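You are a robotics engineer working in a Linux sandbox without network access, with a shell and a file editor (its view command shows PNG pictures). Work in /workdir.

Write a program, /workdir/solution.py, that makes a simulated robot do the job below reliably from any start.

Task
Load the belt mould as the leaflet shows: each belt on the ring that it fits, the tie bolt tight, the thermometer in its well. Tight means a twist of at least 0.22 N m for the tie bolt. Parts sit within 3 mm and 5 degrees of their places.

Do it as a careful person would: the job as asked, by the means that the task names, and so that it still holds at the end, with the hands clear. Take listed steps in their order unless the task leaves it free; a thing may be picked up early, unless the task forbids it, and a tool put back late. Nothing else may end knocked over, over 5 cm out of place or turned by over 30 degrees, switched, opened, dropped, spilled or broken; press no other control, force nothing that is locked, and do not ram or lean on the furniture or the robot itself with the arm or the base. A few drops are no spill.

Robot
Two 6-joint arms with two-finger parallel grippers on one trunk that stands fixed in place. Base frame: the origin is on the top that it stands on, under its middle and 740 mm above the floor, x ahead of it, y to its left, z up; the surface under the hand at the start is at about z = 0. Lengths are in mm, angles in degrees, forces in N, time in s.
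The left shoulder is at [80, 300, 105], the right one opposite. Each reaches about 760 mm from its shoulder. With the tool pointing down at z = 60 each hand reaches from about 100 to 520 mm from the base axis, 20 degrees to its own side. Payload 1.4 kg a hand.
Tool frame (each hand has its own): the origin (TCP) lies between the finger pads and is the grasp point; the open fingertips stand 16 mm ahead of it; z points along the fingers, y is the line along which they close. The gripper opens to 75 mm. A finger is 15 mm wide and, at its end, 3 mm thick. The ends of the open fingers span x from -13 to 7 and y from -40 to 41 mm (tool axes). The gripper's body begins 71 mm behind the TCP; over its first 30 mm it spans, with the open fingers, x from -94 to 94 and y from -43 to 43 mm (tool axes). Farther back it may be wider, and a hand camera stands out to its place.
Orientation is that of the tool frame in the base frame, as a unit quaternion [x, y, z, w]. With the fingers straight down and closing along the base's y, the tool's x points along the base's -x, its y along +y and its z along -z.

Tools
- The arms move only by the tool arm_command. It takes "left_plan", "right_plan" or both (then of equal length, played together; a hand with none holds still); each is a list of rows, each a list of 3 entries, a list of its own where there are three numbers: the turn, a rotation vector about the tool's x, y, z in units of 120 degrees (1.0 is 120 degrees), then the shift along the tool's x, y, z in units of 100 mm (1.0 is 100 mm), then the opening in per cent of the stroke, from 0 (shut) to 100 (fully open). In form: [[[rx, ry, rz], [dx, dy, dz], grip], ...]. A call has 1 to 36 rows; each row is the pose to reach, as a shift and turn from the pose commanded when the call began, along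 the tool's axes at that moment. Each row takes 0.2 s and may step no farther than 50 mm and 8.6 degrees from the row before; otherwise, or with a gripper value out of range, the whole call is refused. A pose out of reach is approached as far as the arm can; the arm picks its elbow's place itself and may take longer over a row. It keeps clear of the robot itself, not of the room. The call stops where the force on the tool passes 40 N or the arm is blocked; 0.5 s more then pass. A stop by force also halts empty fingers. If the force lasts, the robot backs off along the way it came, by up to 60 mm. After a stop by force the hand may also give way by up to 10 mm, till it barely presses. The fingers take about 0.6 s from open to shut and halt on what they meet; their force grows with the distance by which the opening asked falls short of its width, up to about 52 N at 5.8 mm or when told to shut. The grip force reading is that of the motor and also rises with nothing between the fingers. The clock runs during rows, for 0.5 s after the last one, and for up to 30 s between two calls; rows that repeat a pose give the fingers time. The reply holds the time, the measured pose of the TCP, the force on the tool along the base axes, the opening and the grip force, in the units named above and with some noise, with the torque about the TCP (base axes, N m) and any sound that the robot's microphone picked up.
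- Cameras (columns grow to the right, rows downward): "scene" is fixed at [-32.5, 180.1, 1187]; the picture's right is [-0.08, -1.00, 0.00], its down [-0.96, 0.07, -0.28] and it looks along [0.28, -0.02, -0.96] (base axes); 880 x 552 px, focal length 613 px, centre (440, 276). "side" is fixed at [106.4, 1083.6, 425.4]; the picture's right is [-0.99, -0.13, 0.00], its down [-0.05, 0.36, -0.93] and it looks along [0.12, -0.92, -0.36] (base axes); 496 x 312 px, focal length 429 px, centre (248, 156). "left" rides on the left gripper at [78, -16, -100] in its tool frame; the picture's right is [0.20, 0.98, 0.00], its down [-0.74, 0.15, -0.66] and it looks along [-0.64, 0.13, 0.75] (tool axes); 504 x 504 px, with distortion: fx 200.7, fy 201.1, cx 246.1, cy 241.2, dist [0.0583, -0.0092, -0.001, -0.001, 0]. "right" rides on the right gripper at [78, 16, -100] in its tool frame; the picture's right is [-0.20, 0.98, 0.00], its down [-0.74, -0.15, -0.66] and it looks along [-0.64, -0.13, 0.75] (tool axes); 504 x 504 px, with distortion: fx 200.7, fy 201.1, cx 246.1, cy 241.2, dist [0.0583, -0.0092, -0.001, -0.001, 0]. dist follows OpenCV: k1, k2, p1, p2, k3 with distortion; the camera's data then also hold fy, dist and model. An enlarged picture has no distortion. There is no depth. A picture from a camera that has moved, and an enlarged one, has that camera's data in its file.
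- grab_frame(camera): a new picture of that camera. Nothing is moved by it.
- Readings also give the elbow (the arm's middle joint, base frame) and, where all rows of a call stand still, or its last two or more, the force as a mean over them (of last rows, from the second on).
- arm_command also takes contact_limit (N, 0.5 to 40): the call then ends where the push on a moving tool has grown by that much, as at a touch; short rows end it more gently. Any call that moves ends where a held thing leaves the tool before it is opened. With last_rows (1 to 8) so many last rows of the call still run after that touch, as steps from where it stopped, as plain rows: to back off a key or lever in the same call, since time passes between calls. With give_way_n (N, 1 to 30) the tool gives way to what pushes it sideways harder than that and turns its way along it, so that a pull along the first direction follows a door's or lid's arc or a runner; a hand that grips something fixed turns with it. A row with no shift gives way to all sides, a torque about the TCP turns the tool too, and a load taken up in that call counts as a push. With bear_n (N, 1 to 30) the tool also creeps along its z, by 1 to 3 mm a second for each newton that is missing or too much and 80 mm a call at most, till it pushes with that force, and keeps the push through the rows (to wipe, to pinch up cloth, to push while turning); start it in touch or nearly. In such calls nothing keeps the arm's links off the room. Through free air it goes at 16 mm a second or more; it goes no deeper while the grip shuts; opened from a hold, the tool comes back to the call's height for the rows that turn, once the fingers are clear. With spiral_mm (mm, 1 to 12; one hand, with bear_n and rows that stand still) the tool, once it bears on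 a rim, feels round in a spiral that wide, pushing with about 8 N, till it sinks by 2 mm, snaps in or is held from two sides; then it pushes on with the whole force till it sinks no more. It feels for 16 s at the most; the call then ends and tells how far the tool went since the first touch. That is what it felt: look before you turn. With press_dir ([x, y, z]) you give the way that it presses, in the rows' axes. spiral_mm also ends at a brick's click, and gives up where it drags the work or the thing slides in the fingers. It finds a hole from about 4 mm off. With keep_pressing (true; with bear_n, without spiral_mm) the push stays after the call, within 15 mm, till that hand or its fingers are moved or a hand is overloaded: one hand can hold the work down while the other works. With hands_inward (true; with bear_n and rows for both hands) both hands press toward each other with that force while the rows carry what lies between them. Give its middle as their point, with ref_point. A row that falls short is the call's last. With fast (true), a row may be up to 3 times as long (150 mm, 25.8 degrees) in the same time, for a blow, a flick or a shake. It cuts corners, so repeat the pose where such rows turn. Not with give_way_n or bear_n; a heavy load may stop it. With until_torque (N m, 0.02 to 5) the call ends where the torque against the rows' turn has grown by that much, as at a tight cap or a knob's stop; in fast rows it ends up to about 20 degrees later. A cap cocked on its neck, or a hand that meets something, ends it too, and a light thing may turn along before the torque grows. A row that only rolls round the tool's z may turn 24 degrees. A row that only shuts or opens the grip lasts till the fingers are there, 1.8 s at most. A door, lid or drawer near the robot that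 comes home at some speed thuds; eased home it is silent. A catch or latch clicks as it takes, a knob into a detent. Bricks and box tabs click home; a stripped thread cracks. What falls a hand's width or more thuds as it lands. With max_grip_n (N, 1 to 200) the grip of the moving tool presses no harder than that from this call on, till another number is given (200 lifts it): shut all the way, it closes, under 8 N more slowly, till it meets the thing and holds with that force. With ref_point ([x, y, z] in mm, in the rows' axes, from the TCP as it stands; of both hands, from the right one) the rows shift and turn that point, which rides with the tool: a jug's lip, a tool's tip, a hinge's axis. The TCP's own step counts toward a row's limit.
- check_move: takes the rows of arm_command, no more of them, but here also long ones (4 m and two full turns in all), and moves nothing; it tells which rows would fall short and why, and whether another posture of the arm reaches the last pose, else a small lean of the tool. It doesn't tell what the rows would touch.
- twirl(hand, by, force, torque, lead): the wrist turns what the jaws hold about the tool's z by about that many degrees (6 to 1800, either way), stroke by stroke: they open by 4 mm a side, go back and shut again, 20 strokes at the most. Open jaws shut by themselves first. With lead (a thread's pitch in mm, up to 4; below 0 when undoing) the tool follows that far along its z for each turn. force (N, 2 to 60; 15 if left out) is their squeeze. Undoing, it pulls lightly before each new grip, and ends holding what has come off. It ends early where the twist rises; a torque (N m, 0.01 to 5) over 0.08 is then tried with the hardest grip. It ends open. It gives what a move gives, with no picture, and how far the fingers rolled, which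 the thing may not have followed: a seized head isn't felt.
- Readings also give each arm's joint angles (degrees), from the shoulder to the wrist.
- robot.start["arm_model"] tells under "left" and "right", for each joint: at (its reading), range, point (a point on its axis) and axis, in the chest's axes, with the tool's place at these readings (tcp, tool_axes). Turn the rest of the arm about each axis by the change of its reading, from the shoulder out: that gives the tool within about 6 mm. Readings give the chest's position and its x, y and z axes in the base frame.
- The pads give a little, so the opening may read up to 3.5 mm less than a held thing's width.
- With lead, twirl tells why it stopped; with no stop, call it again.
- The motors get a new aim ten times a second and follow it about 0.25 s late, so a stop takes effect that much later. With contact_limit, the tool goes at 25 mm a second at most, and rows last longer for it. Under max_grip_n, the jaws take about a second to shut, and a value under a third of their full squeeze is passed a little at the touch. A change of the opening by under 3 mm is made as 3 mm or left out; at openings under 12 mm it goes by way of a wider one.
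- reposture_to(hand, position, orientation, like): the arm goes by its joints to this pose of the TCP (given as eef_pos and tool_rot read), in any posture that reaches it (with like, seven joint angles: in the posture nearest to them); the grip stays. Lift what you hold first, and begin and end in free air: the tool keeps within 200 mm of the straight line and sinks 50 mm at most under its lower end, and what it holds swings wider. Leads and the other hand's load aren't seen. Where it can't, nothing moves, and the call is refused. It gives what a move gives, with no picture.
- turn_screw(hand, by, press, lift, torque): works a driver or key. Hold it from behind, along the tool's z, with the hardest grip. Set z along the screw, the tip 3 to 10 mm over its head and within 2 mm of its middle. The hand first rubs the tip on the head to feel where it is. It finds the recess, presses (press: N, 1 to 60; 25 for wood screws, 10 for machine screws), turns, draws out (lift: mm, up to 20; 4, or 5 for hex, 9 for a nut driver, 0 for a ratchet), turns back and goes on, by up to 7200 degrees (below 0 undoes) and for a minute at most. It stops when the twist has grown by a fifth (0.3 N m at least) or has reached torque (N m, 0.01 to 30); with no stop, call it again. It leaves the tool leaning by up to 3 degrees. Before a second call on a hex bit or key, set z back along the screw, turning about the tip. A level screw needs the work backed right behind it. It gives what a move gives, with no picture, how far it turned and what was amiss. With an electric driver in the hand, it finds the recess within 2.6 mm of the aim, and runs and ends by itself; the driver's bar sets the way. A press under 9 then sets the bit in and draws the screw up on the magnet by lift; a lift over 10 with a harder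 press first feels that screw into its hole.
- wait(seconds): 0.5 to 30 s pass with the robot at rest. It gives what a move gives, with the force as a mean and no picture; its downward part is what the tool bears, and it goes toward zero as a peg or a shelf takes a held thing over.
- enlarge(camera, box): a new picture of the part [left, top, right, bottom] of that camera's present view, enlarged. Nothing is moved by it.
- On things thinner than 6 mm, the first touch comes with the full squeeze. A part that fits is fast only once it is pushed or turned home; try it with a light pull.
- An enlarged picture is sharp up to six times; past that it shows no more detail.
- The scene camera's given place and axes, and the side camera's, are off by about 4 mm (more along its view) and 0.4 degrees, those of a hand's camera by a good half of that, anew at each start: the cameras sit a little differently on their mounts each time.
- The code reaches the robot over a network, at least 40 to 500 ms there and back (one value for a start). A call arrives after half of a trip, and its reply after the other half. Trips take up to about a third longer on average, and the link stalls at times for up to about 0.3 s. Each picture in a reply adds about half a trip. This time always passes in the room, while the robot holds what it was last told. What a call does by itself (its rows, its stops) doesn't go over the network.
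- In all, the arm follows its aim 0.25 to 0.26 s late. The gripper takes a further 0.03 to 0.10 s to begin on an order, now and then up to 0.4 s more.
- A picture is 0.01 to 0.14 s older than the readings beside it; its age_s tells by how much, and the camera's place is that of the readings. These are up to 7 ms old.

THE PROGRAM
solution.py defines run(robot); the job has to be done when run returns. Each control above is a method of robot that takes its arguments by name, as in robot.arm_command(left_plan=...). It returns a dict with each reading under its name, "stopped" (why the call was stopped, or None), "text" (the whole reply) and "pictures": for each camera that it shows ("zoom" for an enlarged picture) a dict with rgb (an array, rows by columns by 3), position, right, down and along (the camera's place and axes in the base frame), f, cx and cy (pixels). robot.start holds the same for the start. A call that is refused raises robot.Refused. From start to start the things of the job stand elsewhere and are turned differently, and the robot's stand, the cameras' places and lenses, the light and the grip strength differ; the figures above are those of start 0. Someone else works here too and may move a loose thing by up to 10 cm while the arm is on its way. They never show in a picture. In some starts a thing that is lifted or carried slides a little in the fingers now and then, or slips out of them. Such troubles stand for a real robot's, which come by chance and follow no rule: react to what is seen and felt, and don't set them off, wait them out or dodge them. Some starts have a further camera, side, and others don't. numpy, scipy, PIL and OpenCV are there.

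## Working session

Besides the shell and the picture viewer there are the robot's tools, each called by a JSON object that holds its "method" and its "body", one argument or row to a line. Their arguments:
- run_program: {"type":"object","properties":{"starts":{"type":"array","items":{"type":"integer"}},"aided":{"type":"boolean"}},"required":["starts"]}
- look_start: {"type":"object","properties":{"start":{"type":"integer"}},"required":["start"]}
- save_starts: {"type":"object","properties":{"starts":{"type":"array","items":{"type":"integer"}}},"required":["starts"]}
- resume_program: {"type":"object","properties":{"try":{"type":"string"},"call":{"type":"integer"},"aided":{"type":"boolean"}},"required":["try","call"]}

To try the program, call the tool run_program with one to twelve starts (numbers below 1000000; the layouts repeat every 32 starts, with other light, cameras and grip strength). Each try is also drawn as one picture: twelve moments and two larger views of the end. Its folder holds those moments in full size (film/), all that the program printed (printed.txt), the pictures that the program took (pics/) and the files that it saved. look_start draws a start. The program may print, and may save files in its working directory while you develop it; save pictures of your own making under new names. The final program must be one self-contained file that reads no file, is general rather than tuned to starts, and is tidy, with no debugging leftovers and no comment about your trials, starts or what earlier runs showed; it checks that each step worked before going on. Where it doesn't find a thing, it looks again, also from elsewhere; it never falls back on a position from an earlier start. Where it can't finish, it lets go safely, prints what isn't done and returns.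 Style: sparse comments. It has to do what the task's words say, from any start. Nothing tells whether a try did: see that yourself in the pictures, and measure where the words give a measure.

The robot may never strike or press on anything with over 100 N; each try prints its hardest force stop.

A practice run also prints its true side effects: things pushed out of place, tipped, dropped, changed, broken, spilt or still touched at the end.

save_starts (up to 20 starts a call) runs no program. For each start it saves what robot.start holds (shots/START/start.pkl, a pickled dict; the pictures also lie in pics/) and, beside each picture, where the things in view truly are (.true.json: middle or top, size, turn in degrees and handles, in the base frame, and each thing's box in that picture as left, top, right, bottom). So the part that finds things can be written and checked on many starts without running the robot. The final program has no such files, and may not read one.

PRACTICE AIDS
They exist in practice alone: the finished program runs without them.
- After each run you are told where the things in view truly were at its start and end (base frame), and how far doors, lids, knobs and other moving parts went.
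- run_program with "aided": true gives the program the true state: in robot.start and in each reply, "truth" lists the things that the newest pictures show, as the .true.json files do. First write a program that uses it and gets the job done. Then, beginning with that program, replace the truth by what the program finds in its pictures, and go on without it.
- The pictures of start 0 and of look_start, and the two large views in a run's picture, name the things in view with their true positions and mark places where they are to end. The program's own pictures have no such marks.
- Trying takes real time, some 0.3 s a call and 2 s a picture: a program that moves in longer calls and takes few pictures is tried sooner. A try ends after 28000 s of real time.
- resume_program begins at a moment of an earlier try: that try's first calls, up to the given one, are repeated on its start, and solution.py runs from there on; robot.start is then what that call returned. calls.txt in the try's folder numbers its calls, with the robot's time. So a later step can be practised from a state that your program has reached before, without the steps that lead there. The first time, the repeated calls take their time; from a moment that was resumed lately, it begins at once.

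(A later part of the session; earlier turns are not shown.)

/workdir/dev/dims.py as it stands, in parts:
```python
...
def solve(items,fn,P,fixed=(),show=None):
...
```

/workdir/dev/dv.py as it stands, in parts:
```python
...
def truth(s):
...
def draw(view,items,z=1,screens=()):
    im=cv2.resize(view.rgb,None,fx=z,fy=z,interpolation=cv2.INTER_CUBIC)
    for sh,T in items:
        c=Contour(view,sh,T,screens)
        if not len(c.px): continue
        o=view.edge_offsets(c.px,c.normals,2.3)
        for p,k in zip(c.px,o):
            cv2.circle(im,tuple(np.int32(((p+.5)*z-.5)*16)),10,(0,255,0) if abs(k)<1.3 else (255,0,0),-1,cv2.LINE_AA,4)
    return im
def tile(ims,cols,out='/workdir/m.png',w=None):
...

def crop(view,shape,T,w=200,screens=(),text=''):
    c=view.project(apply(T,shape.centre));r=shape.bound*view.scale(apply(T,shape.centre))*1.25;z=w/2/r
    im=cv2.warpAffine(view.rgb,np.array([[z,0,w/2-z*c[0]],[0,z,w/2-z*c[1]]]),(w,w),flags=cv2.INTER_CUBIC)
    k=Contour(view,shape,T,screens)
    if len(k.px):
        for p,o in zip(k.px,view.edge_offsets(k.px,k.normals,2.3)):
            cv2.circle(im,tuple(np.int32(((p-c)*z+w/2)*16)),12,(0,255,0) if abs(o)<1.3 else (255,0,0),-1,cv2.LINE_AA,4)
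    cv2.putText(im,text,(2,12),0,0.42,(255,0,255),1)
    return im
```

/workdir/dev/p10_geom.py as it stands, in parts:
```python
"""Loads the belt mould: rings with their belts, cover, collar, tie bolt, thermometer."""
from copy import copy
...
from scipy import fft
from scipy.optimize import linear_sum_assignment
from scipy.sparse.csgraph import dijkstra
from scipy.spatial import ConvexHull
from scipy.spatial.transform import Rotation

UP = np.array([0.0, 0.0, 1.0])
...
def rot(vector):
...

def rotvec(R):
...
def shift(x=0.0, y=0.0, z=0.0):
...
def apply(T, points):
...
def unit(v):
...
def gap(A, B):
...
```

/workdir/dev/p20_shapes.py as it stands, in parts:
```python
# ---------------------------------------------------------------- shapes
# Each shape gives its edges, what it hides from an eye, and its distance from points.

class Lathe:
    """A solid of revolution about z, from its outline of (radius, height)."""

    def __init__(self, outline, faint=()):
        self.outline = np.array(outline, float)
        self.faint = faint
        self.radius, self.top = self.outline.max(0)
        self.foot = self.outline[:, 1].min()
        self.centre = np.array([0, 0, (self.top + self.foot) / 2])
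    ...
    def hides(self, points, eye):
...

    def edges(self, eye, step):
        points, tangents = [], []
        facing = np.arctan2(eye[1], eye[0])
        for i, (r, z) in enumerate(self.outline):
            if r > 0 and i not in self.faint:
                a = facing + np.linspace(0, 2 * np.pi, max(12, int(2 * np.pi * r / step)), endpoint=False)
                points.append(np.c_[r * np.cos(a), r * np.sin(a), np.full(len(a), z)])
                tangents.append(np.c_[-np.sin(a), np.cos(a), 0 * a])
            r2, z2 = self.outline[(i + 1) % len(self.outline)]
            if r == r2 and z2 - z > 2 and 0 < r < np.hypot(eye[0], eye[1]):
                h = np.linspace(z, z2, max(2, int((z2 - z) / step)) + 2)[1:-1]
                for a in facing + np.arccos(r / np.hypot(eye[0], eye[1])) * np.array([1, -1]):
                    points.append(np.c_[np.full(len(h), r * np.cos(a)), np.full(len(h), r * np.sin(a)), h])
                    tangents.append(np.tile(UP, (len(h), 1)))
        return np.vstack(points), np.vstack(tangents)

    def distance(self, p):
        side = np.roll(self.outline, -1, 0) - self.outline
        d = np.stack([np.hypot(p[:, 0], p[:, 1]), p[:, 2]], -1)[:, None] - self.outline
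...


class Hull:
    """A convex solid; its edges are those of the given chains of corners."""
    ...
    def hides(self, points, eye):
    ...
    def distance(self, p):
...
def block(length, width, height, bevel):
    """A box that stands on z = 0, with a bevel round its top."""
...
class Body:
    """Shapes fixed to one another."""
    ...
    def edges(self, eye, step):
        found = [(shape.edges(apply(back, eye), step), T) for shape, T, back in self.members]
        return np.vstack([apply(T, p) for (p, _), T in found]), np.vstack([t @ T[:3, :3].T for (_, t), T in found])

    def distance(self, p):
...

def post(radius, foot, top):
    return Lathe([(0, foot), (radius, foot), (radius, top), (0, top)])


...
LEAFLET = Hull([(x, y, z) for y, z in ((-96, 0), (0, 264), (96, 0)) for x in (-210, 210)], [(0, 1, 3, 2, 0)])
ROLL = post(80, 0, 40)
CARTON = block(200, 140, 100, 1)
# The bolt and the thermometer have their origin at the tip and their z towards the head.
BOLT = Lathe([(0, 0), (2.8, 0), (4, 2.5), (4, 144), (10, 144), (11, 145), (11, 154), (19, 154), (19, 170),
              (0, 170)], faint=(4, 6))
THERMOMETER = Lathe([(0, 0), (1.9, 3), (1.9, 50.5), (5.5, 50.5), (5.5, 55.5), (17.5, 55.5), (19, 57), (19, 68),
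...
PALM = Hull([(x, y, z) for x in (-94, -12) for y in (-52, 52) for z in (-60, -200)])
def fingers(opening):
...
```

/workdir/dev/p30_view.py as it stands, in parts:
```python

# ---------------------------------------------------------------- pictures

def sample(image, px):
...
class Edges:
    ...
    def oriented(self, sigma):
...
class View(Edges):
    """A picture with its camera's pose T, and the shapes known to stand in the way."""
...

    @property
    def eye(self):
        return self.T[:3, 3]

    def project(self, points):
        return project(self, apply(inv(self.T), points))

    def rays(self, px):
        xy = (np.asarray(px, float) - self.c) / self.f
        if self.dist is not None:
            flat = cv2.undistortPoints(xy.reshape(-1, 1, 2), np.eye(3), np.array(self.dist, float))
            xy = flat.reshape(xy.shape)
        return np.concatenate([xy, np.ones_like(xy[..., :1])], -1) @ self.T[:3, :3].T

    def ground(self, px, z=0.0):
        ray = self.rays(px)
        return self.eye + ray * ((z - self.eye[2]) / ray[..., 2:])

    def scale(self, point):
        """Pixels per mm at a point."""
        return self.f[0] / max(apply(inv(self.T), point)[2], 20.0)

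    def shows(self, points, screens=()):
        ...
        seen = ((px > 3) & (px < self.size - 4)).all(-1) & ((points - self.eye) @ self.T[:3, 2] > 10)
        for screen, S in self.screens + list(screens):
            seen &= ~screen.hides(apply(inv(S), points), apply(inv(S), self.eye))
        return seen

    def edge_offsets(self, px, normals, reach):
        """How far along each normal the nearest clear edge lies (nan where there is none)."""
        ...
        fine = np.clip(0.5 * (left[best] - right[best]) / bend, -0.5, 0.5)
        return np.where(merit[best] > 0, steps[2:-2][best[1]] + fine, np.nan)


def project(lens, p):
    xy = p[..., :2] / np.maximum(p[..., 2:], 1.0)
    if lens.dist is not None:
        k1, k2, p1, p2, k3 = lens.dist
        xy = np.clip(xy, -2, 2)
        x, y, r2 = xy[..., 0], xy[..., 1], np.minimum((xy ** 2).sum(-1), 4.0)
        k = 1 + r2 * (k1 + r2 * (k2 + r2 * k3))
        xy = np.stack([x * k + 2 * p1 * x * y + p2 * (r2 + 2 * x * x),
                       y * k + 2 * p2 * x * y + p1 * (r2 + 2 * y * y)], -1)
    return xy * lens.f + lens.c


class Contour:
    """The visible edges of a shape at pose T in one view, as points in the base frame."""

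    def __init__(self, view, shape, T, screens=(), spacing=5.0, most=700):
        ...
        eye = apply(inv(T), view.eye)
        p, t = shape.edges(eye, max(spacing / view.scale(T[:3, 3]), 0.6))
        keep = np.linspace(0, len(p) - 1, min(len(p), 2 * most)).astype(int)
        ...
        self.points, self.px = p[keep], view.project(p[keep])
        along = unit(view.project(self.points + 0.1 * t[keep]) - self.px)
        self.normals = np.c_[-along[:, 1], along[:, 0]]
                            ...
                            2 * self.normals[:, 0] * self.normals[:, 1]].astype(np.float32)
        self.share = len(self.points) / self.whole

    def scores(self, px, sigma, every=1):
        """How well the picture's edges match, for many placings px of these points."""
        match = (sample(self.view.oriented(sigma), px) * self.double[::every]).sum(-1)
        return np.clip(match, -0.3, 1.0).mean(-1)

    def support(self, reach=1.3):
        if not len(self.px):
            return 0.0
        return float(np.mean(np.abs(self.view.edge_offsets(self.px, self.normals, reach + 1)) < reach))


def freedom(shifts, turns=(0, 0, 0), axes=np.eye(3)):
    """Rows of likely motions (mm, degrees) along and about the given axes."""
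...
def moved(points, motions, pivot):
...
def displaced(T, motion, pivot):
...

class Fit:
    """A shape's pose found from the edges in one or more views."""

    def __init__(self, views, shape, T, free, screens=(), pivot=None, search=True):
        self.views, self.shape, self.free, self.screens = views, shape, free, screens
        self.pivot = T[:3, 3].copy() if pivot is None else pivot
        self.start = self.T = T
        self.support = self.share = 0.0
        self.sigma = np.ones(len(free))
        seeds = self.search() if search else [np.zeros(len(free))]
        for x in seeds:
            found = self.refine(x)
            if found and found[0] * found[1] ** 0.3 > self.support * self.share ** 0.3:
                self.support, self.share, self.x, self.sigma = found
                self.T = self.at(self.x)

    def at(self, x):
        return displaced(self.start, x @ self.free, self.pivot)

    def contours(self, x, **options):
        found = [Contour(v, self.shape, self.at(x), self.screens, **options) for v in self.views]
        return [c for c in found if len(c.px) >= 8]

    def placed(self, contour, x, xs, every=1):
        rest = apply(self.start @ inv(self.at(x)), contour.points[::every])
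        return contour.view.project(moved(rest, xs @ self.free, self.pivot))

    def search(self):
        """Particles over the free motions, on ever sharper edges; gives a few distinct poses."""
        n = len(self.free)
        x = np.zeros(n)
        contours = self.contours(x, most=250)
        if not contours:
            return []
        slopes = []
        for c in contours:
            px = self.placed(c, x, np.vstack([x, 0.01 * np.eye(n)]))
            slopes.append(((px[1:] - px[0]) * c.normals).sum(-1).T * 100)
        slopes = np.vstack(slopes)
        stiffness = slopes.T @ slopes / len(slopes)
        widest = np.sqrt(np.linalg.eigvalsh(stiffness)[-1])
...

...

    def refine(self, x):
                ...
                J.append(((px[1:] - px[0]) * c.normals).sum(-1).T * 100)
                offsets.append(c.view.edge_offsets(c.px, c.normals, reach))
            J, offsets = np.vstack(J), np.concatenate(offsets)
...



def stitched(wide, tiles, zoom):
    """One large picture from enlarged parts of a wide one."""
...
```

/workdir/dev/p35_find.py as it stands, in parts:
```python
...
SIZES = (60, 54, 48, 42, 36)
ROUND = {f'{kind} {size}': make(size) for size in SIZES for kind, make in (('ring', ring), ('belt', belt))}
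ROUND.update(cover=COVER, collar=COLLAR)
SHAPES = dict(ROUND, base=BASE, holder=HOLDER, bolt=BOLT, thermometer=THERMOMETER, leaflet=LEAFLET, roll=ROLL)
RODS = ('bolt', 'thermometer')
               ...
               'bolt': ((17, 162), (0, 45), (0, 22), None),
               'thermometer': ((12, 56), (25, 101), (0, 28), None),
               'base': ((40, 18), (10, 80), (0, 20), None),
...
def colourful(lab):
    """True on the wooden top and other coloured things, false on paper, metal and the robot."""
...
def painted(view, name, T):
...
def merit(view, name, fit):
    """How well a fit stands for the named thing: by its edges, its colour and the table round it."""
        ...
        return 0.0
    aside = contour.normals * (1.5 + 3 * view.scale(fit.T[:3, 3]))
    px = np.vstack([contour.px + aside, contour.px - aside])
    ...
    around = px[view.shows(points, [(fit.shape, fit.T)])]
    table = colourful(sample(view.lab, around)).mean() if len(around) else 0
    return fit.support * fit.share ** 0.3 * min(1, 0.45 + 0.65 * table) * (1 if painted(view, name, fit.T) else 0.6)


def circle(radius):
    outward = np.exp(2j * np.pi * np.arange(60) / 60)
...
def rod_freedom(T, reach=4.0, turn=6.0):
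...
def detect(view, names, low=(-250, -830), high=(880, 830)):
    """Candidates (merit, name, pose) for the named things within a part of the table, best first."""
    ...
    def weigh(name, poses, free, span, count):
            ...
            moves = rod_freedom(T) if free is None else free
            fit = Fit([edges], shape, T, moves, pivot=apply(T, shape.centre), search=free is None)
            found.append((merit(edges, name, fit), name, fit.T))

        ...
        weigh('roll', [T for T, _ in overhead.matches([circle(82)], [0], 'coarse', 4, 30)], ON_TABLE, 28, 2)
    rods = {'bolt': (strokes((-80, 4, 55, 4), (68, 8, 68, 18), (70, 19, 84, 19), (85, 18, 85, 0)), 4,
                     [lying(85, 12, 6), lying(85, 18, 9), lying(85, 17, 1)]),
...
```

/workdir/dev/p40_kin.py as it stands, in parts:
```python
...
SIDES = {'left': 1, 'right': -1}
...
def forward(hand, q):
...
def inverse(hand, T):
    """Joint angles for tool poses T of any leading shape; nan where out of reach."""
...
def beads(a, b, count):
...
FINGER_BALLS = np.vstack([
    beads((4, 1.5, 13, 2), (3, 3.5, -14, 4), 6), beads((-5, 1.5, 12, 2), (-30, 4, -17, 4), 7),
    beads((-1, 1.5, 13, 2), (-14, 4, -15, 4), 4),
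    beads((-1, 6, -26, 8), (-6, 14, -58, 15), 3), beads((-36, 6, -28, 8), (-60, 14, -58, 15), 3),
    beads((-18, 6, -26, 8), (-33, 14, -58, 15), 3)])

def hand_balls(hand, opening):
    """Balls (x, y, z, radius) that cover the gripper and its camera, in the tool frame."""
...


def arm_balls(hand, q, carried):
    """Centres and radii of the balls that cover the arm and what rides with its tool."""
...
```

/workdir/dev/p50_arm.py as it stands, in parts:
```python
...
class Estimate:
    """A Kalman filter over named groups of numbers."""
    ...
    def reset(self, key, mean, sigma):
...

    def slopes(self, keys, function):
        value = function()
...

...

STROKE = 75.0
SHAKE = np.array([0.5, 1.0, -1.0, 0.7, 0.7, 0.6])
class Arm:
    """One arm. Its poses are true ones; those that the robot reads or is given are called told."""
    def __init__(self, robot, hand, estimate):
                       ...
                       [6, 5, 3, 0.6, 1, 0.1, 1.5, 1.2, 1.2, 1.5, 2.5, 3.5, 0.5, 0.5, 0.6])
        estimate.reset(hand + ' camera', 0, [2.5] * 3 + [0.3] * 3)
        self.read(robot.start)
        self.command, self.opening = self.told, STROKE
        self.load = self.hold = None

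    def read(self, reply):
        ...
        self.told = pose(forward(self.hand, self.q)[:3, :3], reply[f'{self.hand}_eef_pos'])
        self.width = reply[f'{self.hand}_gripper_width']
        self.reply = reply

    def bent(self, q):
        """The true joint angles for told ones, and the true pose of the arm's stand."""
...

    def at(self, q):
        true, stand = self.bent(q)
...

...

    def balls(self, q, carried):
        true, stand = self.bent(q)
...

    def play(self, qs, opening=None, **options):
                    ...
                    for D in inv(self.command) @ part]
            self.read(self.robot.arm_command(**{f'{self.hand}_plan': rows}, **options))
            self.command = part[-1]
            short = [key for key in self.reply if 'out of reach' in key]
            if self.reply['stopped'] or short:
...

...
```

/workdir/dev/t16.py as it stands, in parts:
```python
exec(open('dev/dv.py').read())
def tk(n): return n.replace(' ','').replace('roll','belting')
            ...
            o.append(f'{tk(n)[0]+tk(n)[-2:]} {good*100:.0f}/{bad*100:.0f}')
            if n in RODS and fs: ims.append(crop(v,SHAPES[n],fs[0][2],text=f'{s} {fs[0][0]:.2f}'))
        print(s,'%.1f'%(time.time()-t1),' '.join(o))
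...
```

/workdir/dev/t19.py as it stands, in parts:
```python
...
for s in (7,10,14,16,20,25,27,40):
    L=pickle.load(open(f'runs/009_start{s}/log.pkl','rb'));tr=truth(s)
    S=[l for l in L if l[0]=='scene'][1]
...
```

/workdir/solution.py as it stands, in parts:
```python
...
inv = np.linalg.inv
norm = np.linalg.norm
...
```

View /workdir/m.png

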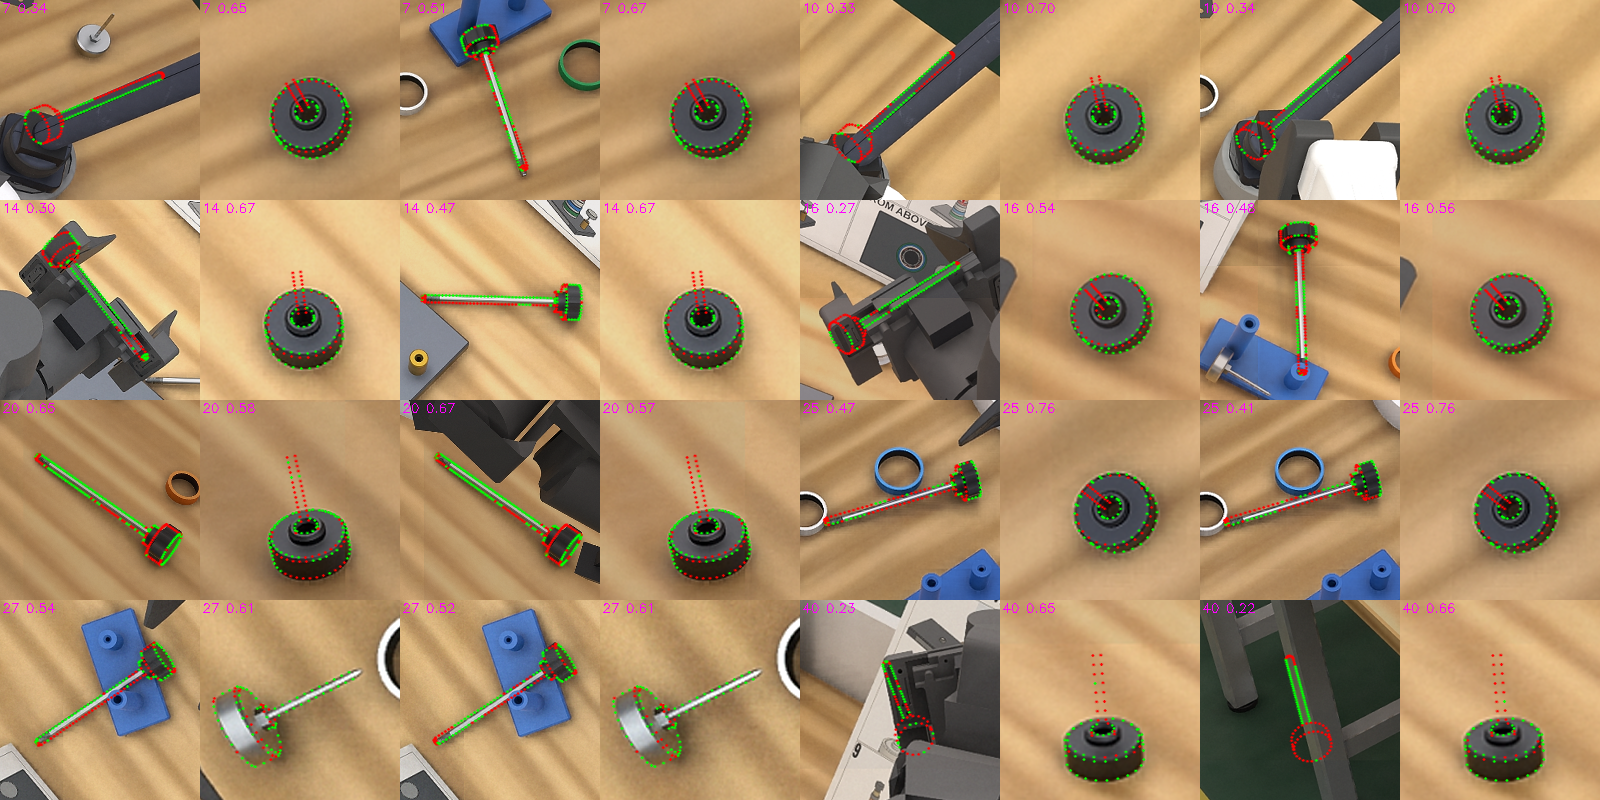

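```bash
cd /workdir; python - <<'E'
p='dev/p20_shapes.py';s=open(p).read()
s=s.replace("# Each shape gives its edges, what it hides from an eye, and its distance from points.",
"# Each shape gives its edges, what it hides from an eye, and its distance from points.\n# An edge point is (place, tangent, radius); a slender shaft gives its middle line and its radius.")
old=s[s.index("    def edges(self, eye, step):\n        points, tangents = [], []\n        facing"):s.index("    def distance(self, p):\n        side")]
new='''    def edges(self, eye, step):
        found = []
        facing, away = np.arctan2(eye[1], eye[0]), np.hypot(eye[0], eye[1])
        for i, (r, z) in enumerate(self.outline):
            if r > 0 and i not in self.faint:
                a = facing + np.linspace(0, 2 * np.pi, max(12, int(2 * np.pi * r / step)), endpoint=False)
                found.append(columns(r * np.cos(a), r * np.sin(a), z, -np.sin(a), np.cos(a), 0, 0))
            r2, z2 = self.outline[(i + 1) % len(self.outline)]
            if r == r2 and z2 - z > 2 and 0 < r < away:
                slender = z2 - z > 15 * r
                h = np.linspace(z, z2, max(2, int((z2 - z) / step * (1 + slender))) + 2)[1:-1]
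                for a in [facing] if slender else facing + np.arccos(r / away) * np.array([1, -1]):
                    lift = slender * r * (eye[2] - h) / away
                    found.append(columns(r * np.cos(a), r * np.sin(a), h + lift, 0, 0, 1, r * slender))
        return np.vstack(found)

'''
s=s.replace(old,new)
old=s[s.index("    def edges(self, eye, step):\n        points, tangents = [], []\n        for a, b"):s.index("    def distance(self, p):\n        return (p @")]
new='''    def edges(self, eye, step):
        found = []
        for a, b in self.lines:
            t = np.linspace(0.06, 0.94, max(3, int(norm(b - a) / step / 1.5)))
            found.append(columns(*(a + np.outer(t, b - a)).T, *unit(b - a), 0))
        return np.vstack(found)

'''
s=s.replace(old,new)
s=s.replace('''        return np.vstack([apply(T, p) for (p, _), T in found]), np.vstack([t @ T[:3, :3].T for (_, t), T in found])
''','''        return np.vstack([np.c_[apply(T, e[:, :3]), e[:, 3:6] @ T[:3, :3].T, e[:, 6]] for e, T in found])
''')
s=s.replace('class Lathe:','''def columns(*values):
    return np.stack(np.broadcast_arrays(*values), -1)


class Lathe:''')
s=s.replace("faint=(4, 6))","faint=(1, 2, 3, 4, 6))")
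open(p,'w').write(s)

p='dev/p30_view.py';s=open(p).read()
s=s.replace('''        return np.where(merit[best] > 0, steps[2:-2][best[1]] + fine, np.nan)
''','''        return np.where(merit[best] > 0, steps[2:-2][best[1]] + fine, np.nan)

    def bar_offsets(self, px, normals, radii, reach):
        """How far along each normal the middle of a bar lies, whose sides may seem to be drawn in."""
        steps = np.arange(-reach - 0.5, reach + 0.6, 0.25)
        halves = np.outer(radii, [0.55, 0.7, 0.85, 1.0]) + 0.4
        at = px[:, None, None] + (steps[:, None] + np.multiply.outer([-1, 1], halves[:, None]))[..., None] * normals[:, None, None]
        nx, ny = normals.T[..., None, None, None]
        before, after = sample(self.gx, at) * nx + sample(self.gy, at) * ny
        strength = np.sqrt(np.maximum(-(before * after).sum(-1), 0)).mean(-1)
        best = strength.argmax(1)
        clear = (strength.max(1) > 0.5 * self.floor) & (0 < best) & (best < len(steps) - 1)
        return np.where(clear, steps[best], np.nan)
''')
old=s[s.index("        p, t = shape.edges("):s.index("        along = unit(view.project(self.points + 0.1")]
new='''        edges = shape.edges(eye, max(spacing / view.scale(apply(T, shape.centre)), 0.6))
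        edges = edges[np.linspace(0, len(edges) - 1, min(len(edges), 2 * most)).astype(int)]
        edges = edges[~shape.hides(edges[:, :3], eye)]
        shown = view.shows(apply(T, edges[:, :3]), screens)
        self.share = shown.sum() / max(len(edges), 1)
        self.own = edges[shown, :3]
        self.points = apply(T, self.own)
        self.px, self.radii = view.project(self.points), edges[shown, 6] * view.scale(self.points)
'''
s=s.replace(old,new).replace("0.1 * t[keep]) - self.px)","0.1 * edges[shown, 3:6] @ T[:3, :3].T) - self.px)")
s=s.replace("        self.share = len(self.points) / self.whole\n","        self.sides = self.normals * (0.8 * self.radii * np.resize([1, 1, -1, -1], len(self.px)))[:, None]\n")
s=s.replace("sample(self.view.oriented(sigma), px) *","sample(self.view.oriented(sigma), px + self.sides[::every]) *")
s=s.replace('''    def support(self, reach=1.3):
        if not len(self.px):
            return 0.0
        return float(np.mean(np.abs(self.view.edge_offsets(self.px, self.normals, reach + 1)) < reach))
''','''    def offsets(self, reach):
        offsets = self.view.edge_offsets(self.px, self.normals, reach)
        bar = self.radii > 0
        if bar.any():
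            offsets[bar] = self.view.bar_offsets(self.px[bar], self.normals[bar], self.radii[bar], reach)
        return offsets

    def support(self, reach=1.3):
        return float(np.mean(np.abs(self.offsets(reach + 1)) < reach))
''')
s=s.replace("offsets.append(c.view.edge_offsets(c.px, c.normals, reach))","offsets.append(c.offsets(reach))")
s=s.replace('''    def scale(self, point):
        """Pixels per mm at a point."""
        return self.f[0] / max(apply(inv(self.T), point)[2], 20.0)''','''    def scale(self, points):
        """Pixels per mm."""
        return self.f[0] / np.maximum((points - self.eye) @ self.T[:3, 2], 20.0)''')
open(p,'w').write(s)
p='dev/p35_find.py';s=open(p).read()
s=s.replace("aside = contour.normals * (1.5 + 3 * view.scale(fit.T[:3, 3]))","aside = contour.normals * (1.5 + 3 * view.scale(fit.T[:3, 3]) + contour.radii)[:, None]")
s=s.replace("(-80, 4, 55, 4)","(-80, 3.2, 55, 3.2)")
s=s.replace("""    table = colourful(sample(view.lab, around)).mean() if len(around) else 0
    return fit.support * fit.share ** 0.3 * min(1, 0.45 + 0.65 * table) * (1 if painted(view, name, fit.T) else 0.6)
""","""    table = colourful(sample(view.lab, around)).mean() if len(around) else 0
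    shaft = (np.abs(contour.offsets(3)) < 2)[contour.radii > 0]
    doubts = min(1, 0.45 + 0.65 * table), 1 if painted(view, name, fit.T) else 0.6, (shaft.sum() + 4) / (len(shaft) + 4)
    return fit.support * fit.share ** 0.3 * np.prod(doubts)
""")
open(p,'w').write(s)
p='dev/dv.py';s=open(p).read()
s=s.replace("o=view.edge_offsets(c.px,c.normals,2.3)","o=c.offsets(2.3)").replace("view.edge_offsets(k.px,k.normals,2.3)","k.offsets(2.3)")
open(p,'w').write(s)
p='dev/t16.py';s=open(p).read()
s=s.replace("crop(v,SHAPES[n]","crop(v.steel,SHAPES[n]")
open(p,'w').write(s)
E
python dev/t16.py m.png 7 10 14 16 20 25 27 40 | sed 's/.*hol/hol/; s/.* her/her/' | cut -c1-250
```

```text
her 0/0 blt 0/44 ter 71/62 bng 54/0
her 71/0 blt 75/0 ter 70/55 bng 65/0
her 0/0 blt 77/34 ter 65/55 bng 84/0
her 74/0 blt 74/40 ter 62/58 bng 92/0
her 81/0 blt 74/26 ter 65/39 bng 37/0
her 82/0 blt 74/4 ter 66/39 bng 59/0
her 0/0 blt 0/27 ter 0/50 bng 93/0
her 74/0 blt 59/28 ter 57/42 bng 91/0
her 72/0 blt 75/24 ter 0/23 bng 60/0
her 0/0 blt 74/47 ter 58/22 bng 0/0
her 62/0 blt 75/0 ter 0/67 bng 67/0
her 75/0 blt 76/0 ter 0/77 bng 92/0
her 56/0 blt 78/0 ter 62/56 bng 20/19
her 57/0 blt 78/0 ter 59/56 bng 71/0
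her 75/0 blt 0/29 ter 0/27 bng 84/0
her 0/0 blt 0/4 ter 0/19 bng 80/0
```

View /workdir/m.png

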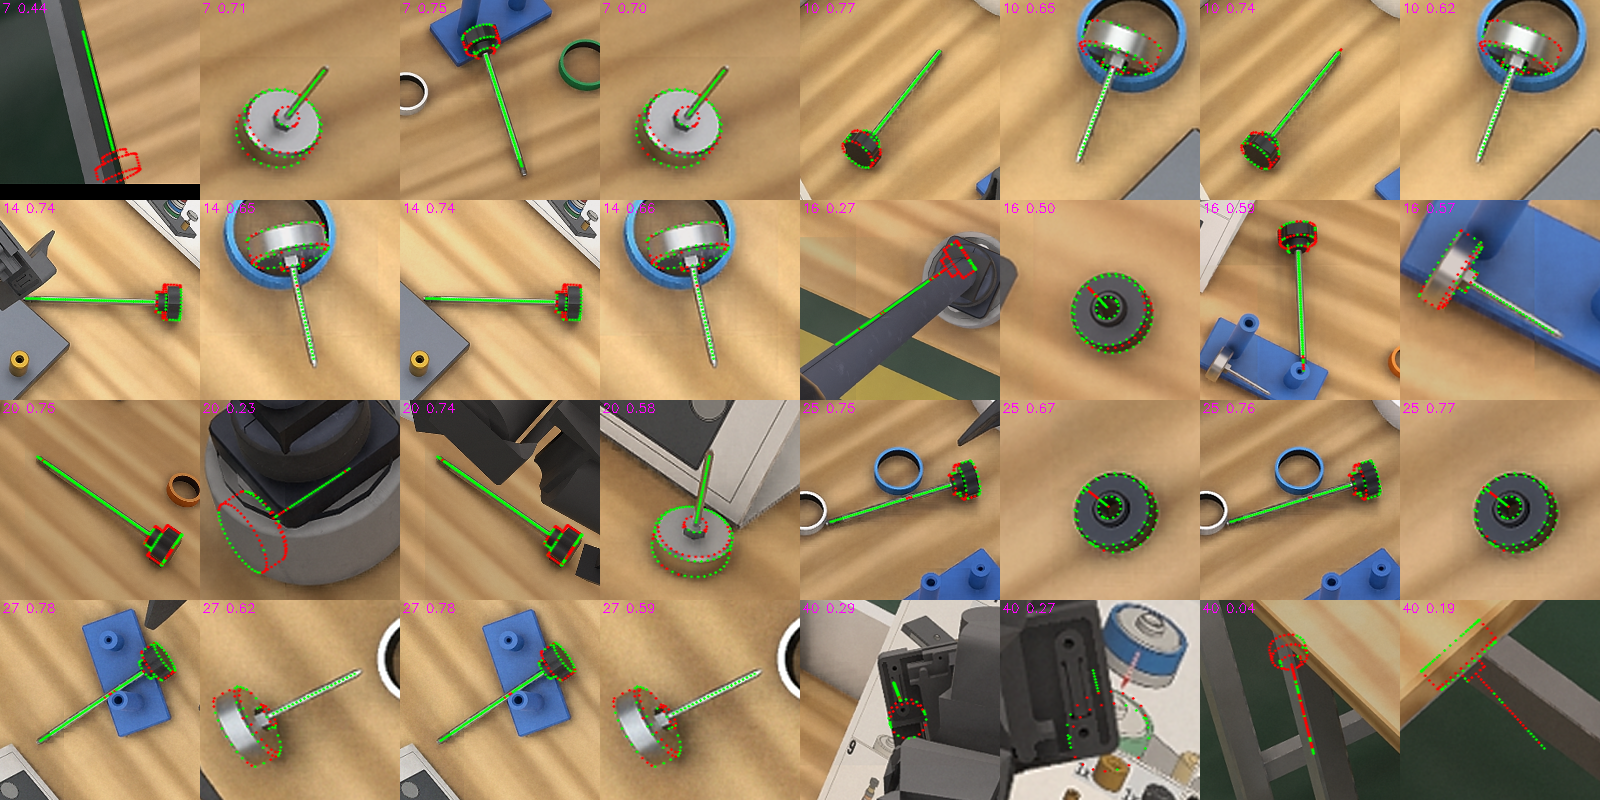

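```bash
cd /workdir
python - <<'E'
p='dev/p20_shapes.py';s=open(p).read()
s=s.replace('''def post(radius''','''class Balls:
    """A cluster of balls, as it stands for an arm."""

    def __init__(self, centres, radii):
        self.centres, self.radii = centres, radii
        self.centre = centres.mean(0)
        self.bound = (norm(centres - self.centre, axis=1) + radii).max()

    def hides(self, points, eye):
        far = norm(points - eye, axis=1, keepdims=True)
        along = np.clip((points - eye) / far @ (self.centres - eye).T, 0, far)
        return (norm(self.centres - eye, axis=1) ** 2 - along ** 2 < self.radii ** 2).any(1)

    def distance(self, p):
        return (cdist(p, self.centres) - self.radii).min(1)


def post(radius''')
s=s.replace("CARTON = block(200, 140, 100, 1)\n","BOARD = Hull([(x, y, z) for x in (-900, 900) for y in (105, 300) for z in (0, 150)])\nMAST = Lathe([(0, 0), (58, 0), (58, 45), (38, 70), (38, 600), (0, 600)])\n")
open(p,'w').write(s)
p='dev/p10_geom.py';s=open(p).read()
s=s.replace("from scipy.optimize import linear_sum_assignment\n","").replace("from scipy.spatial.transform","from scipy.spatial.distance import cdist\nfrom scipy.spatial.transform")
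open(p,'w').write(s)

p='dev/p30_view.py';s=open(p).read()
s=s.replace('''        for screen, S in self.screens + list(screens):
            seen &= ~screen.hides(apply(inv(S), points), apply(inv(S), self.eye))
        return seen
''','''        rays = unit(points - self.eye)
        for screen, S in self.screens + list(screens):
            towards = apply(S, screen.centre) - self.eye
            behind = np.flatnonzero(seen & (towards @ towards - (rays @ towards) ** 2 < screen.bound ** 2))
            for k in range(0, len(behind), 4000):
                i = behind[k:k + 4000]
                seen[i] = ~screen.hides(apply(inv(S), points[i]), apply(inv(S), self.eye))
        return seen
''')
s=s.replace('''        return project(self, apply(inv(self.T), points))
''','''        p = (points - self.eye) @ self.T[:3, :3]
        xy = p[..., :2] / np.maximum(p[..., 2:], 1.0)
        if self.dist is not None:
            k1, k2, p1, p2, k3 = self.dist
            xy = np.clip(xy, -2, 2)
            x, y, r2 = xy[..., 0], xy[..., 1], np.minimum((xy ** 2).sum(-1), 4.0)
            k = 1 + r2 * (k1 + r2 * (k2 + r2 * k3))
            xy = np.stack([x * k + 2 * p1 * x * y + p2 * (r2 + 2 * x * x),
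                           y * k + 2 * p2 * x * y + p1 * (r2 + 2 * y * y)], -1)
        return xy * self.f + self.c
''')
s=s[:s.index("def project(lens, p):")]+s[s.index("class Contour:"):]
s=s.replace("        self.own = edges[shown, :3]\n        self.points = apply(T, self.own)\n","        self.points = apply(T, edges[shown, :3])\n")
s=s[:s.index("class Fit:")]+'''class Fit:
    """A shape's pose found from the edges in a view, as amounts x of the free motions."""

    def __init__(self, view, shape, T, free, pivot=None, search=True):
        self.view, self.shape, self.free = view, shape, free
        self.pivot = apply(T, shape.centre) if pivot is None else pivot
        self.start = self.T = T
        self.support = self.share = best = 0.0
        for seed in self.search() if search else [np.zeros(len(free))]:
            x, contour, firmness = self.refine(seed)
            if contour and contour.support() * contour.share ** 0.3 > best:
                self.T, self.x, self.firmness = self.at(x), x, firmness
                self.support, self.share = contour.support(), contour.share
                self.count = self.support * len(contour.px)
                best = self.support * self.share ** 0.3

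    def at(self, x):
        return displaced(self.start, x @ self.free, self.pivot)

    def contour(self, x, **options):
        contour = Contour(self.view, self.shape, self.at(x), **options)
        return contour if len(contour.px) >= 8 else None

    def placed(self, contour, x, xs, every=1):
        rest = apply(self.start @ inv(self.at(x)), contour.points[::every])
        return self.view.project(moved(rest, xs @ self.free, self.pivot))

    def slopes(self, contour, x):
        px = self.placed(contour, x, x + np.vstack([0 * x, 0.01 * np.eye(len(x))]))
        return ((px[1:] - px[0]) * contour.normals).sum(-1).T * 100

    def search(self):
        """Particles over the free motions, on ever sharper edges; gives a few distinct poses."""
        n = len(self.free)
        x = np.zeros(n)
        contour = self.contour(x, most=200)
        if not contour:
            return []
        slopes = self.slopes(contour, x)
        stiffness = slopes.T @ slopes / len(slopes)
        widest = np.sqrt(np.linalg.eigvalsh(stiffness)[-1])
        blurs = [s for s in (12.0, 8.0, 5.0, 3.0) if s < widest / 2.5] + [2.0, 1.3]
        random = np.random.default_rng(0)
        xs = random.normal(size=(800 * len(blurs), n))
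        xs[0] = 0
        for level, blur in enumerate(blurs):
            jitter = np.linalg.cholesky(inv(stiffness / blur ** 2 + 4 * np.eye(n)))
            if level:
                x = xs[0]
                contour = self.contour(x, most=200)
                if not contour:
                    return []
            for _ in range(3):
                every = 3 if len(xs) > 1000 else 1
                merit = contour.scores(self.placed(contour, x, xs, every), blur, every) - 0.006 * (xs ** 2).sum(1)
                elite = self.distinct(xs[np.argsort(-merit)[:300]], stiffness, 0.8 * blur, 20)
                children = np.repeat(elite, 20, 0)
                xs = np.vstack([elite, children + random.normal(size=children.shape) @ jitter.T * 0.7])
        return self.distinct(elite, stiffness, 2.0, 3)

    @staticmethod
    def distinct(xs, stiffness, apart, most):
        kept = []
        while len(xs) and len(kept) < most:
            kept.append(xs[0])
            d = xs - xs[0]
            xs = xs[((d @ stiffness) * d).sum(1) > apart ** 2]
        return np.array(kept)

    def refine(self, x):
        for reach in (3.5, 2.5, 1.5):
            contour = self.contour(x)
            if not contour:
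                return x, None, None
            offsets = contour.offsets(reach)
            J, offsets = self.slopes(contour, x)[~np.isnan(offsets)], offsets[~np.isnan(offsets)]
            step = 0 * x
            for _ in range(4):
                weight = 0.3 / (1 + ((offsets - J @ step) / (0.35 * reach)) ** 2) ** 2
                H = (J.T * weight) @ J
                step = np.linalg.solve(H + np.eye(len(x)), (J.T * weight) @ offsets - x)
            x = x + step
        return x, self.contour(x), H / (weight.sum() + 1e-9)


'''+s[s.index("def stitched("):]
open(p,'w').write(s)
p='dev/p35_find.py';s=open(p).read()
s=s.replace("fit = Fit([edges], shape, T, moves, pivot=apply(T, shape.centre), search=free is None)","fit = Fit(edges, shape, T, moves, search=free is None)")
s=s.replace("'thermometer': ((12, 56), (25, 101), (0, 28), None)","'thermometer': ((12, 56), (25, 101), (0, 28), None)")
open(p,'w').write(s)

p='dev/p50_arm.py';s=open(p).read()
old=s[s.index("    def slopes(self, keys, function):"):s.index("STROKE = 75.0")]
new='''    def fade(self, key, kept, sigma):
        """Lets a group drift back towards its unknown state."""
        i = self.slots[key]
        self.x[i] *= kept
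        self.P[i] *= kept
        self.P[:, i] *= kept
        self.P[i, i] += (1 - kept ** 2) * np.square(sigma)

    def slopes(self, keys, function):
        value = function()
        H = np.zeros((len(value), len(self.x)))
        for i in np.concatenate([self.slots[key] for key in set(keys)]):
            if self.P[i, i] > 0:
                self.x[i] += 0.01
                H[:, i] = (function() - value) * 100
                self.x[i] -= 0.01
        return H

    def update(self, H, misfit, gate):
        """Takes in a misfit of unit noise and slopes H, unless it is too large to believe."""
        prior, weight = self.x.copy(), inv(H @ self.P @ H.T + np.eye(len(H)))
        if misfit() @ weight @ misfit() > gate ** 2:
            return False
        gain = self.P @ H.T @ weight
        for _ in range(2):
            self.x = prior + gain @ (H @ (self.x - prior) - misfit())
        self.P -= gain @ H @ self.P
        self.P = (self.P + self.P.T) / 2
        return True


class Frame:
    """A pose that rides on a parent and is known but for the motions in free."""

    def __init__(self, estimate, key, anchor, free, parent=None, pivot=None):
        self.estimate, self.key, self.anchor, self.free, self.parent = estimate, key, anchor, free, parent
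        self.pivot = anchor[:3, 3] if pivot is None else pivot
        self.keys = [key] + (parent.keys if parent else [])
        estimate.reset(key, 0, np.arange(6) < len(free))

    @property
    def local(self):
        return displaced(self.anchor, self.estimate[self.key][:len(self.free)] @ self.free, self.pivot)

    @property
    def pose(self):
        return self.parent.pose @ self.local if self.parent else self.local


def motion(values):
    return pose(rot(values[3:6]), values[:3])


WOBBLE = np.array([0.8, 0.8, 0.8, 0.25, 0.25, 0.25])
'''
s=s.replace(old,new)
s=s.replace('''        estimate.reset(hand + ' camera', 0, [2.5] * 3 + [0.3] * 3)
        self.read(robot.start)
        self.command, self.opening = self.told, STROKE
        self.load = self.hold = None
''','''        self.keys = [hand, hand + ' wobble']
        estimate.reset(self.keys[1], 0, WOBBLE)
        self.read(robot.start)
        self.command, self.opening, self.load = self.told, STROKE, None
        mount = inv(self.told) @ View(robot.start['pictures'][hand]).T
        self.camera = Frame(estimate, hand + ' camera', mount, freedom((3, 3, 3), (0.3, 0.3, 0.3)), self)
''')
old=s[s.index("    def at(self, q):"):s.index("    def balls(self, q, carried):")]
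new='''    @property
    def wobble(self):
        """The error that holds only near the present posture."""
        return motion(self.estimate[self.keys[1]])

    def at(self, q):
        true, stand = self.bent(q)
        return stand @ forward(self.hand, true) @ self.wobble

    @property
    def pose(self):
        return self.at(self.q) @ self.rounding

    def joints(self, T):
        """Told joint angles that bring the tool to the true pose T."""
        stand = self.bent(self.q)[1]
        true = q = inverse(self.hand, inv(stand) @ T @ inv(self.wobble))
        for _ in range(2):
            q = q + true - self.bent(q)[0]
        return q

'''
s=s.replace(old,new)
s=s.replace("""        self.width = reply[""","""        self.rounding = inv(forward(self.hand, self.q)) @ self.told
        self.width = reply[""")
s=s.replace("""            self.read(self.robot.arm_command(**{f'{self.hand}_plan': rows}, **options))
            self.command = part[-1]
""","""            before = self.told
            self.read(self.robot.arm_command(**{f'{self.hand}_plan': rows}, **options))
            far, turn = gap(before, self.told)
            self.estimate.fade(self.keys[1], np.exp(-0.06 - far / 150 - turn / 30), WOBBLE)
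            self.command = part[-1]
""")
open(p,'w').write(s)
E
cat > dev/p60_cell.py <<'E'


# ---------------------------------------------------------------- knowing the table

LEAST_MERIT = dict.fromkeys(ROUND, 0.6) | {'base': 0.55, 'holder': 0.5, 'roll': 0.55, 'bolt': 0.52, 'thermometer': 0.48}
MOULD = [f'{kind} {size}' for size in SIZES for kind in ('ring', 'belt')] + ['cover', 'collar']
NEEDED = ['base', 'leaflet'] + MOULD + list(RODS)
SEATS = {f'{kind} {size}': 18 + 21 * i + rise for i, size in enumerate(SIZES) for kind, rise in (('ring', 0), ('belt', 8))}
SEATS.update(cover=123, collar=137)


def upright(T):
    return abs(T[2, 2]) > 0.95


class Table:
    """What stands where, kept up to date from pictures together with the errors of arms and cameras."""

    def __init__(self, robot):
        self.robot, self.estimate, self.things = robot, Estimate(), {}
        self.arms = {hand: Arm(robot, hand, self.estimate) for hand in SIDES}
        self.cameras = {hand: arm.camera for hand, arm in self.arms.items()}
        self.lenses = {camera: View(picture) for camera, picture in robot.start['pictures'].items()}
        for camera in set(self.lenses) - set(SIDES):
            T = self.lenses[camera].T
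            self.cameras[camera] = Frame(self.estimate, camera, T, freedom((4, 4, 8), (0.4, 0.4, 0.4), T[:3, :3]))

    def __getitem__(self, name):
        return self.things[name].pose

    def middle(self, name):
        return apply(self[name], SHAPES[name].centre)

    def loose(self):
        return [name for name, thing in self.things.items() if not thing.parent and name in MOULD + list(RODS)]

    def missing(self):
        return [name for name in NEEDED if name not in self.things]

    def put(self, name, T, doubt=8.0):
        """Notes a thing as lying free at the pose T."""
        if name in RODS and not upright(T):
            free = rod_freedom(T, doubt, 4.0)
        else:
            free = freedom((doubt, doubt, 0), (0, 0, 0 if isinstance(SHAPES[name], Lathe) else 3))
        self.things[name] = Frame(self.estimate, name, T, free, pivot=apply(T, SHAPES[name].centre))

    def mount(self, name, parent, T, free, pivot=None):
        """Notes a thing as riding on a hand or on the base, at the pose T there."""
        self.things[name] = Frame(self.estimate, name, T, free, parent, pivot)

    def solids(self, but=()):
        found = [(SHAPES[name], thing.pose) for name, thing in self.things.items() if name not in but]
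        if 'leaflet' in self.things:
            found.append((BOARD, self['leaflet']))
        return found + [(MAST, np.eye(4))] + [(PEDESTAL, shift(*arm.foot)) for arm in self.arms.values()]

    def aim_view(self, view, but=()):
        """Gives a view its camera's best known pose and all that may hide things from it."""
        view.T, view.screens = self.cameras[view.camera].pose, self.solids(but)
        for hand, arm in self.arms.items():
            if 'fingers' not in but:
                view.screens.append((fingers(arm.width), arm.pose))
            if hand == view.camera:
                view.screens.append((PALM, arm.pose))
            else:
                view.screens.append((Balls(*arm.balls(arm.q, body_balls(hand))), np.eye(4)))

    def take(self, camera, box=None):
        reply = self.robot.grab_frame(camera=camera) if box is None else self.robot.enlarge(camera=camera, box=box)
        for arm in self.arms.values():
            arm.read(reply)
        return reply['pictures'][camera if box is None else 'zoom']

    def view(self, camera, picture):
        view = View(picture)
        view.camera = camera
        self.aim_view(view)
        return view

    def wide(self, camera):
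        return self.view(camera, self.take(camera))

    def close_up(self, camera, point, radius):
        """An enlarged view of a ball round a point."""
        lens = self.lenses[camera]
        lens.T = self.cameras[camera].pose
        half = np.clip(radius * lens.scale(point) / lens.size[1], 0.09, 0.49) * lens.size
        centre = np.clip(lens.project(point), half, lens.size - half)
        return self.view(camera, self.take(camera, np.r_[centre - half, centre + half].round().astype(int).tolist()))

    def overview(self, camera):
        width, height = self.lenses[camera].size.tolist()
        boxes = [[width * i // 3, height * j // 3, width * (i + 1) // 3, height * (j + 1) // 3]
                 for i in range(3) for j in range(3)]
        return self.view(camera, stitched(self.take(camera), [self.take(camera, box) for box in boxes], 2.4))

    def measure(self, view, frame, shape, least=0.55, blur=1.0):
        """Fits a shape that rides on a frame, and corrects the estimate by it; gives the fit if it holds."""
        camera, T, C = self.cameras[view.camera], frame.pose, view.T
        pivot = apply(T, shape.centre)
        if Contour(view, shape, T, most=60).share < 0.2:
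            return None

        def drift():
            D = C @ inv(camera.pose) @ frame.pose @ inv(T)
            return np.r_[apply(D, pivot) - pivot, rotvec(D[:3, :3])]

        H = self.estimate.slopes(camera.keys + frame.keys, drift)
        free = np.linalg.cholesky(2 * H @ self.estimate.P @ H.T + np.diag([1, 1, 1, 0.2, 0.2, 0.2])).T
        fit = Fit(view, shape, T, free, pivot)
        if fit.support < least or fit.share < 0.2 or fit.count < 15:
            return None
        noise = blur * np.hypot(0.3, 0.15 * view.scale(pivot))
        root = np.linalg.cholesky(fit.firmness * min(10, fit.count / 8) / noise ** 2 + 1e-9 * np.eye(6)).T
        back = inv(free.T)
        return fit if self.estimate.update(root @ back @ H, lambda: root @ (back @ drift() - fit.x), 6.0) else None

    def sight(self, view, name, least=0.55):
        self.aim_view(view, [name])
        views = [view.steel, view] if name in RODS else [view]
        for edges in views:
            edges.T, edges.screens = view.T, view.screens
            fit = self.measure(edges, self.things[name], SHAPES[name], least)
            if fit:
                return fit

    def sight_fingers(self, view):
        self.aim_view(view, ['fingers'])
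        view.screens = []
        arm = self.arms[view.camera]
        return self.measure(view, arm, fingers(arm.width), 0.5)

    def landmarks(self, view):
        """The things that stand still and are well within a view, the largest first."""
        names = [name for name, thing in self.things.items() if name in ('base', 'holder', *ROUND)
                 and thing.parent not in self.arms.values()]
        px = view.project(np.array([self.middle(name) for name in names]))
        sizes = {name: SHAPES[name].bound * view.scale(self.middle(name)) for name in names}
        return sorted((name for name, p in zip(names, px) if (0 < p).all() and (p < view.size).all()
                       and 10 < sizes[name] < 600), key=sizes.get, reverse=True)

    def align(self, view, most=8):
        """Corrects the estimate by the landmarks in a view, first as a whole; gives how many fit."""
        names = self.landmarks(view)[:most]
        if len(names) > 1:
            self.aim_view(view, names)
            group = Body(*[(SHAPES[name], inv(self[names[0]]) @ self[name]) for name in names])
            self.measure(view, self.things[names[0]], group, 0.35, 6.0)
        return sum(bool(self.sight(view, name)) for name in names)

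    def free_for(self, name, T):
        """Whether a thing at the pose T leaves room for those already found."""
        centre = apply(T, SHAPES[name].centre)
        for other in set(self.things) - {name, *RODS}:
            if name in RODS and not upright(T) and other.split()[0] in ('belt', 'holder'):
                continue
            local = apply(inv(self[other]), centre[None]) * [1, 1, 0] + 5 * UP
            if SHAPES[other].distance(local)[0] < 9 or (other in ROUND and norm(local[0, :2]) < SHAPES[other].radius):
                return False
        return True

    def discover(self, view, names, *region):
        """Looks through a view for things whose place is not known."""
        self.aim_view(view)
        for score, name, T in detect(view, names, *region):
            if name not in self.things and score > LEAST_MERIT[name] and self.free_for(name, T):
                self.put(name, T, 15.0)
                view.T, before = self.cameras[view.camera].pose, view.T
                self.sight(view, name, 0.4)

    def discover_leaflet(self, view):
        self.aim_view(view)
        base = self['base']
        fits = [Fit(view, LEAFLET, base @ shift(x, 330), freedom((40, 25, 0), (0, 0, 5), base[:3, :3]))
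                for x in (-110, -50, 10)]
        fit = max(fits, key=lambda fit: fit.support * fit.share ** 0.3)
        if fit.support > 0.5 and fit.share > 0.3:
            self.put('leaflet', fit.T)

    def survey(self, view):
        """Adds what a view shows of the things not yet found, the large ones first."""
        for names in (['base', 'holder', 'roll'], ['leaflet'], MOULD + list(RODS)):
            names = [name for name in names if name not in self.things]
            if names == ['leaflet'] and 'base' in self.things:
                self.discover_leaflet(view)
            elif names and names != ['leaflet']:
                self.discover(view, names)
E
python - <<'E'
p='/workdir/dev/p20_shapes.py';s=open(p).read()
s=s.replace("MAST = ","PEDESTAL = Lathe([(0, 0), (50, 0), (50, 45), (0, 45)])\nMAST = ")
open(p,'w').write(s)
p='/workdir/dev/p40_kin.py';s=open(p).read()
old=s[s.index("def hand_balls("):s.index("def arm_balls(")]
new='''def body_balls(hand):
    """Balls (x, y, z, radius) that cover the gripper's body and its camera, in the tool frame."""
    side = -16 * SIDES[hand]
    body = [(x, y, -86, 18) for x in (-76, -50, -22) for y in (-30, 0, 30)]
    return np.vstack([body, beads((86, side, -108, 21), (10, side / 2, -125, 14), 4)])


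def hand_balls(hand, opening):
    finger = FINGER_BALLS + [0, opening / 2, 0, 0]
    return np.vstack([finger, finger * [1, -1, 1, 1], body_balls(hand)])


'''
s=s.replace(old,new)
open(p,'w').write(s)
p='/workdir/dev/p60_cell.py';s=open(p).read()
s=s.replace("                view.T, before = self.cameras[view.camera].pose, view.T\n","")
open(p,'w').write(s)
E
cat > dev/t20.py <<'E'
exec(open('dev/dv.py').read())
import resource
def tk(n): return n.replace(' ','').replace('roll','belting')
ims=[]
class R: pass
for s in map(int,sys.argv[1:]):
    L=pickle.load(open(f'runs/009_start{s}/log.pkl','rb'));tr=truth(s)
    r=R();r.start=L[0][1];tb=Table(r)
    for S in [l for l in L if l[0]=='scene']:
        t=time.time()
        for a,q in zip(tb.arms.values(),S[3]): a.q=q;a.told=forward(a.hand,q);a.rounding=np.eye(4)
        v=tb.view('scene',stitched(S[1],S[2],2.4));tb.survey(v)
        bad=[(n,int(norm((tb.middle(n)-tr[tk(n)]['centre'])[:2]))) for n in tb.things if tk(n) in tr]
        print(s,'%.1f'%(time.time()-t),'missing',tb.missing(),[n for n in('holder','roll') if n not in tb.things],'off',[b for b in bad if b[1]>15])
    v.screens=[];ims.append(draw(v,[(SHAPES[n],tb[n]) for n in tb.things]))
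print(resource.getrusage(0).ru_maxrss/1e3)
tile(ims,2,w=800)
E
python dev/t20.py 7 10 14 16 20 25 27 40
```

```text
7 9.4 missing ['belt 48', 'collar', 'bolt', 'thermometer'] ['holder'] off []
7 6.2 missing ['thermometer'] [] off []
10 8.9 missing ['belt 60', 'belt 48'] ['holder'] off []
10 2.8 missing [] [] off []
14 8.7 missing ['ring 54'] ['roll'] off []
14 2.4 missing [] [] off []
16 8.2 missing ['ring 54', 'ring 48', 'belt 48', 'cover', 'bolt', 'thermometer'] ['holder'] off []
16 6.6 missing ['cover'] [] off []
20 9.3 missing ['ring 54', 'belt 54', 'cover', 'collar', 'thermometer'] [] off []
20 3.4 missing ['ring 54', 'belt 54', 'cover'] [] off []
25 8.4 missing ['belt 42', 'belt 36', 'thermometer'] [] off []
25 2.8 missing ['thermometer'] [] off []
27 8.3 missing ['leaflet', 'belt 36'] ['roll'] off [('thermometer', 589)]
27 2.6 missing ['leaflet'] [] off [('thermometer', 588)]
40 7.9 missing ['belt 60', 'ring 48', 'belt 42', 'cover', 'collar', 'bolt', 'thermometer'] [] off []
40 4.9 missing ['belt 60', 'ring 48', 'belt 42', 'cover', 'collar', 'bolt', 'thermometer'] [] off []
1106.096
```

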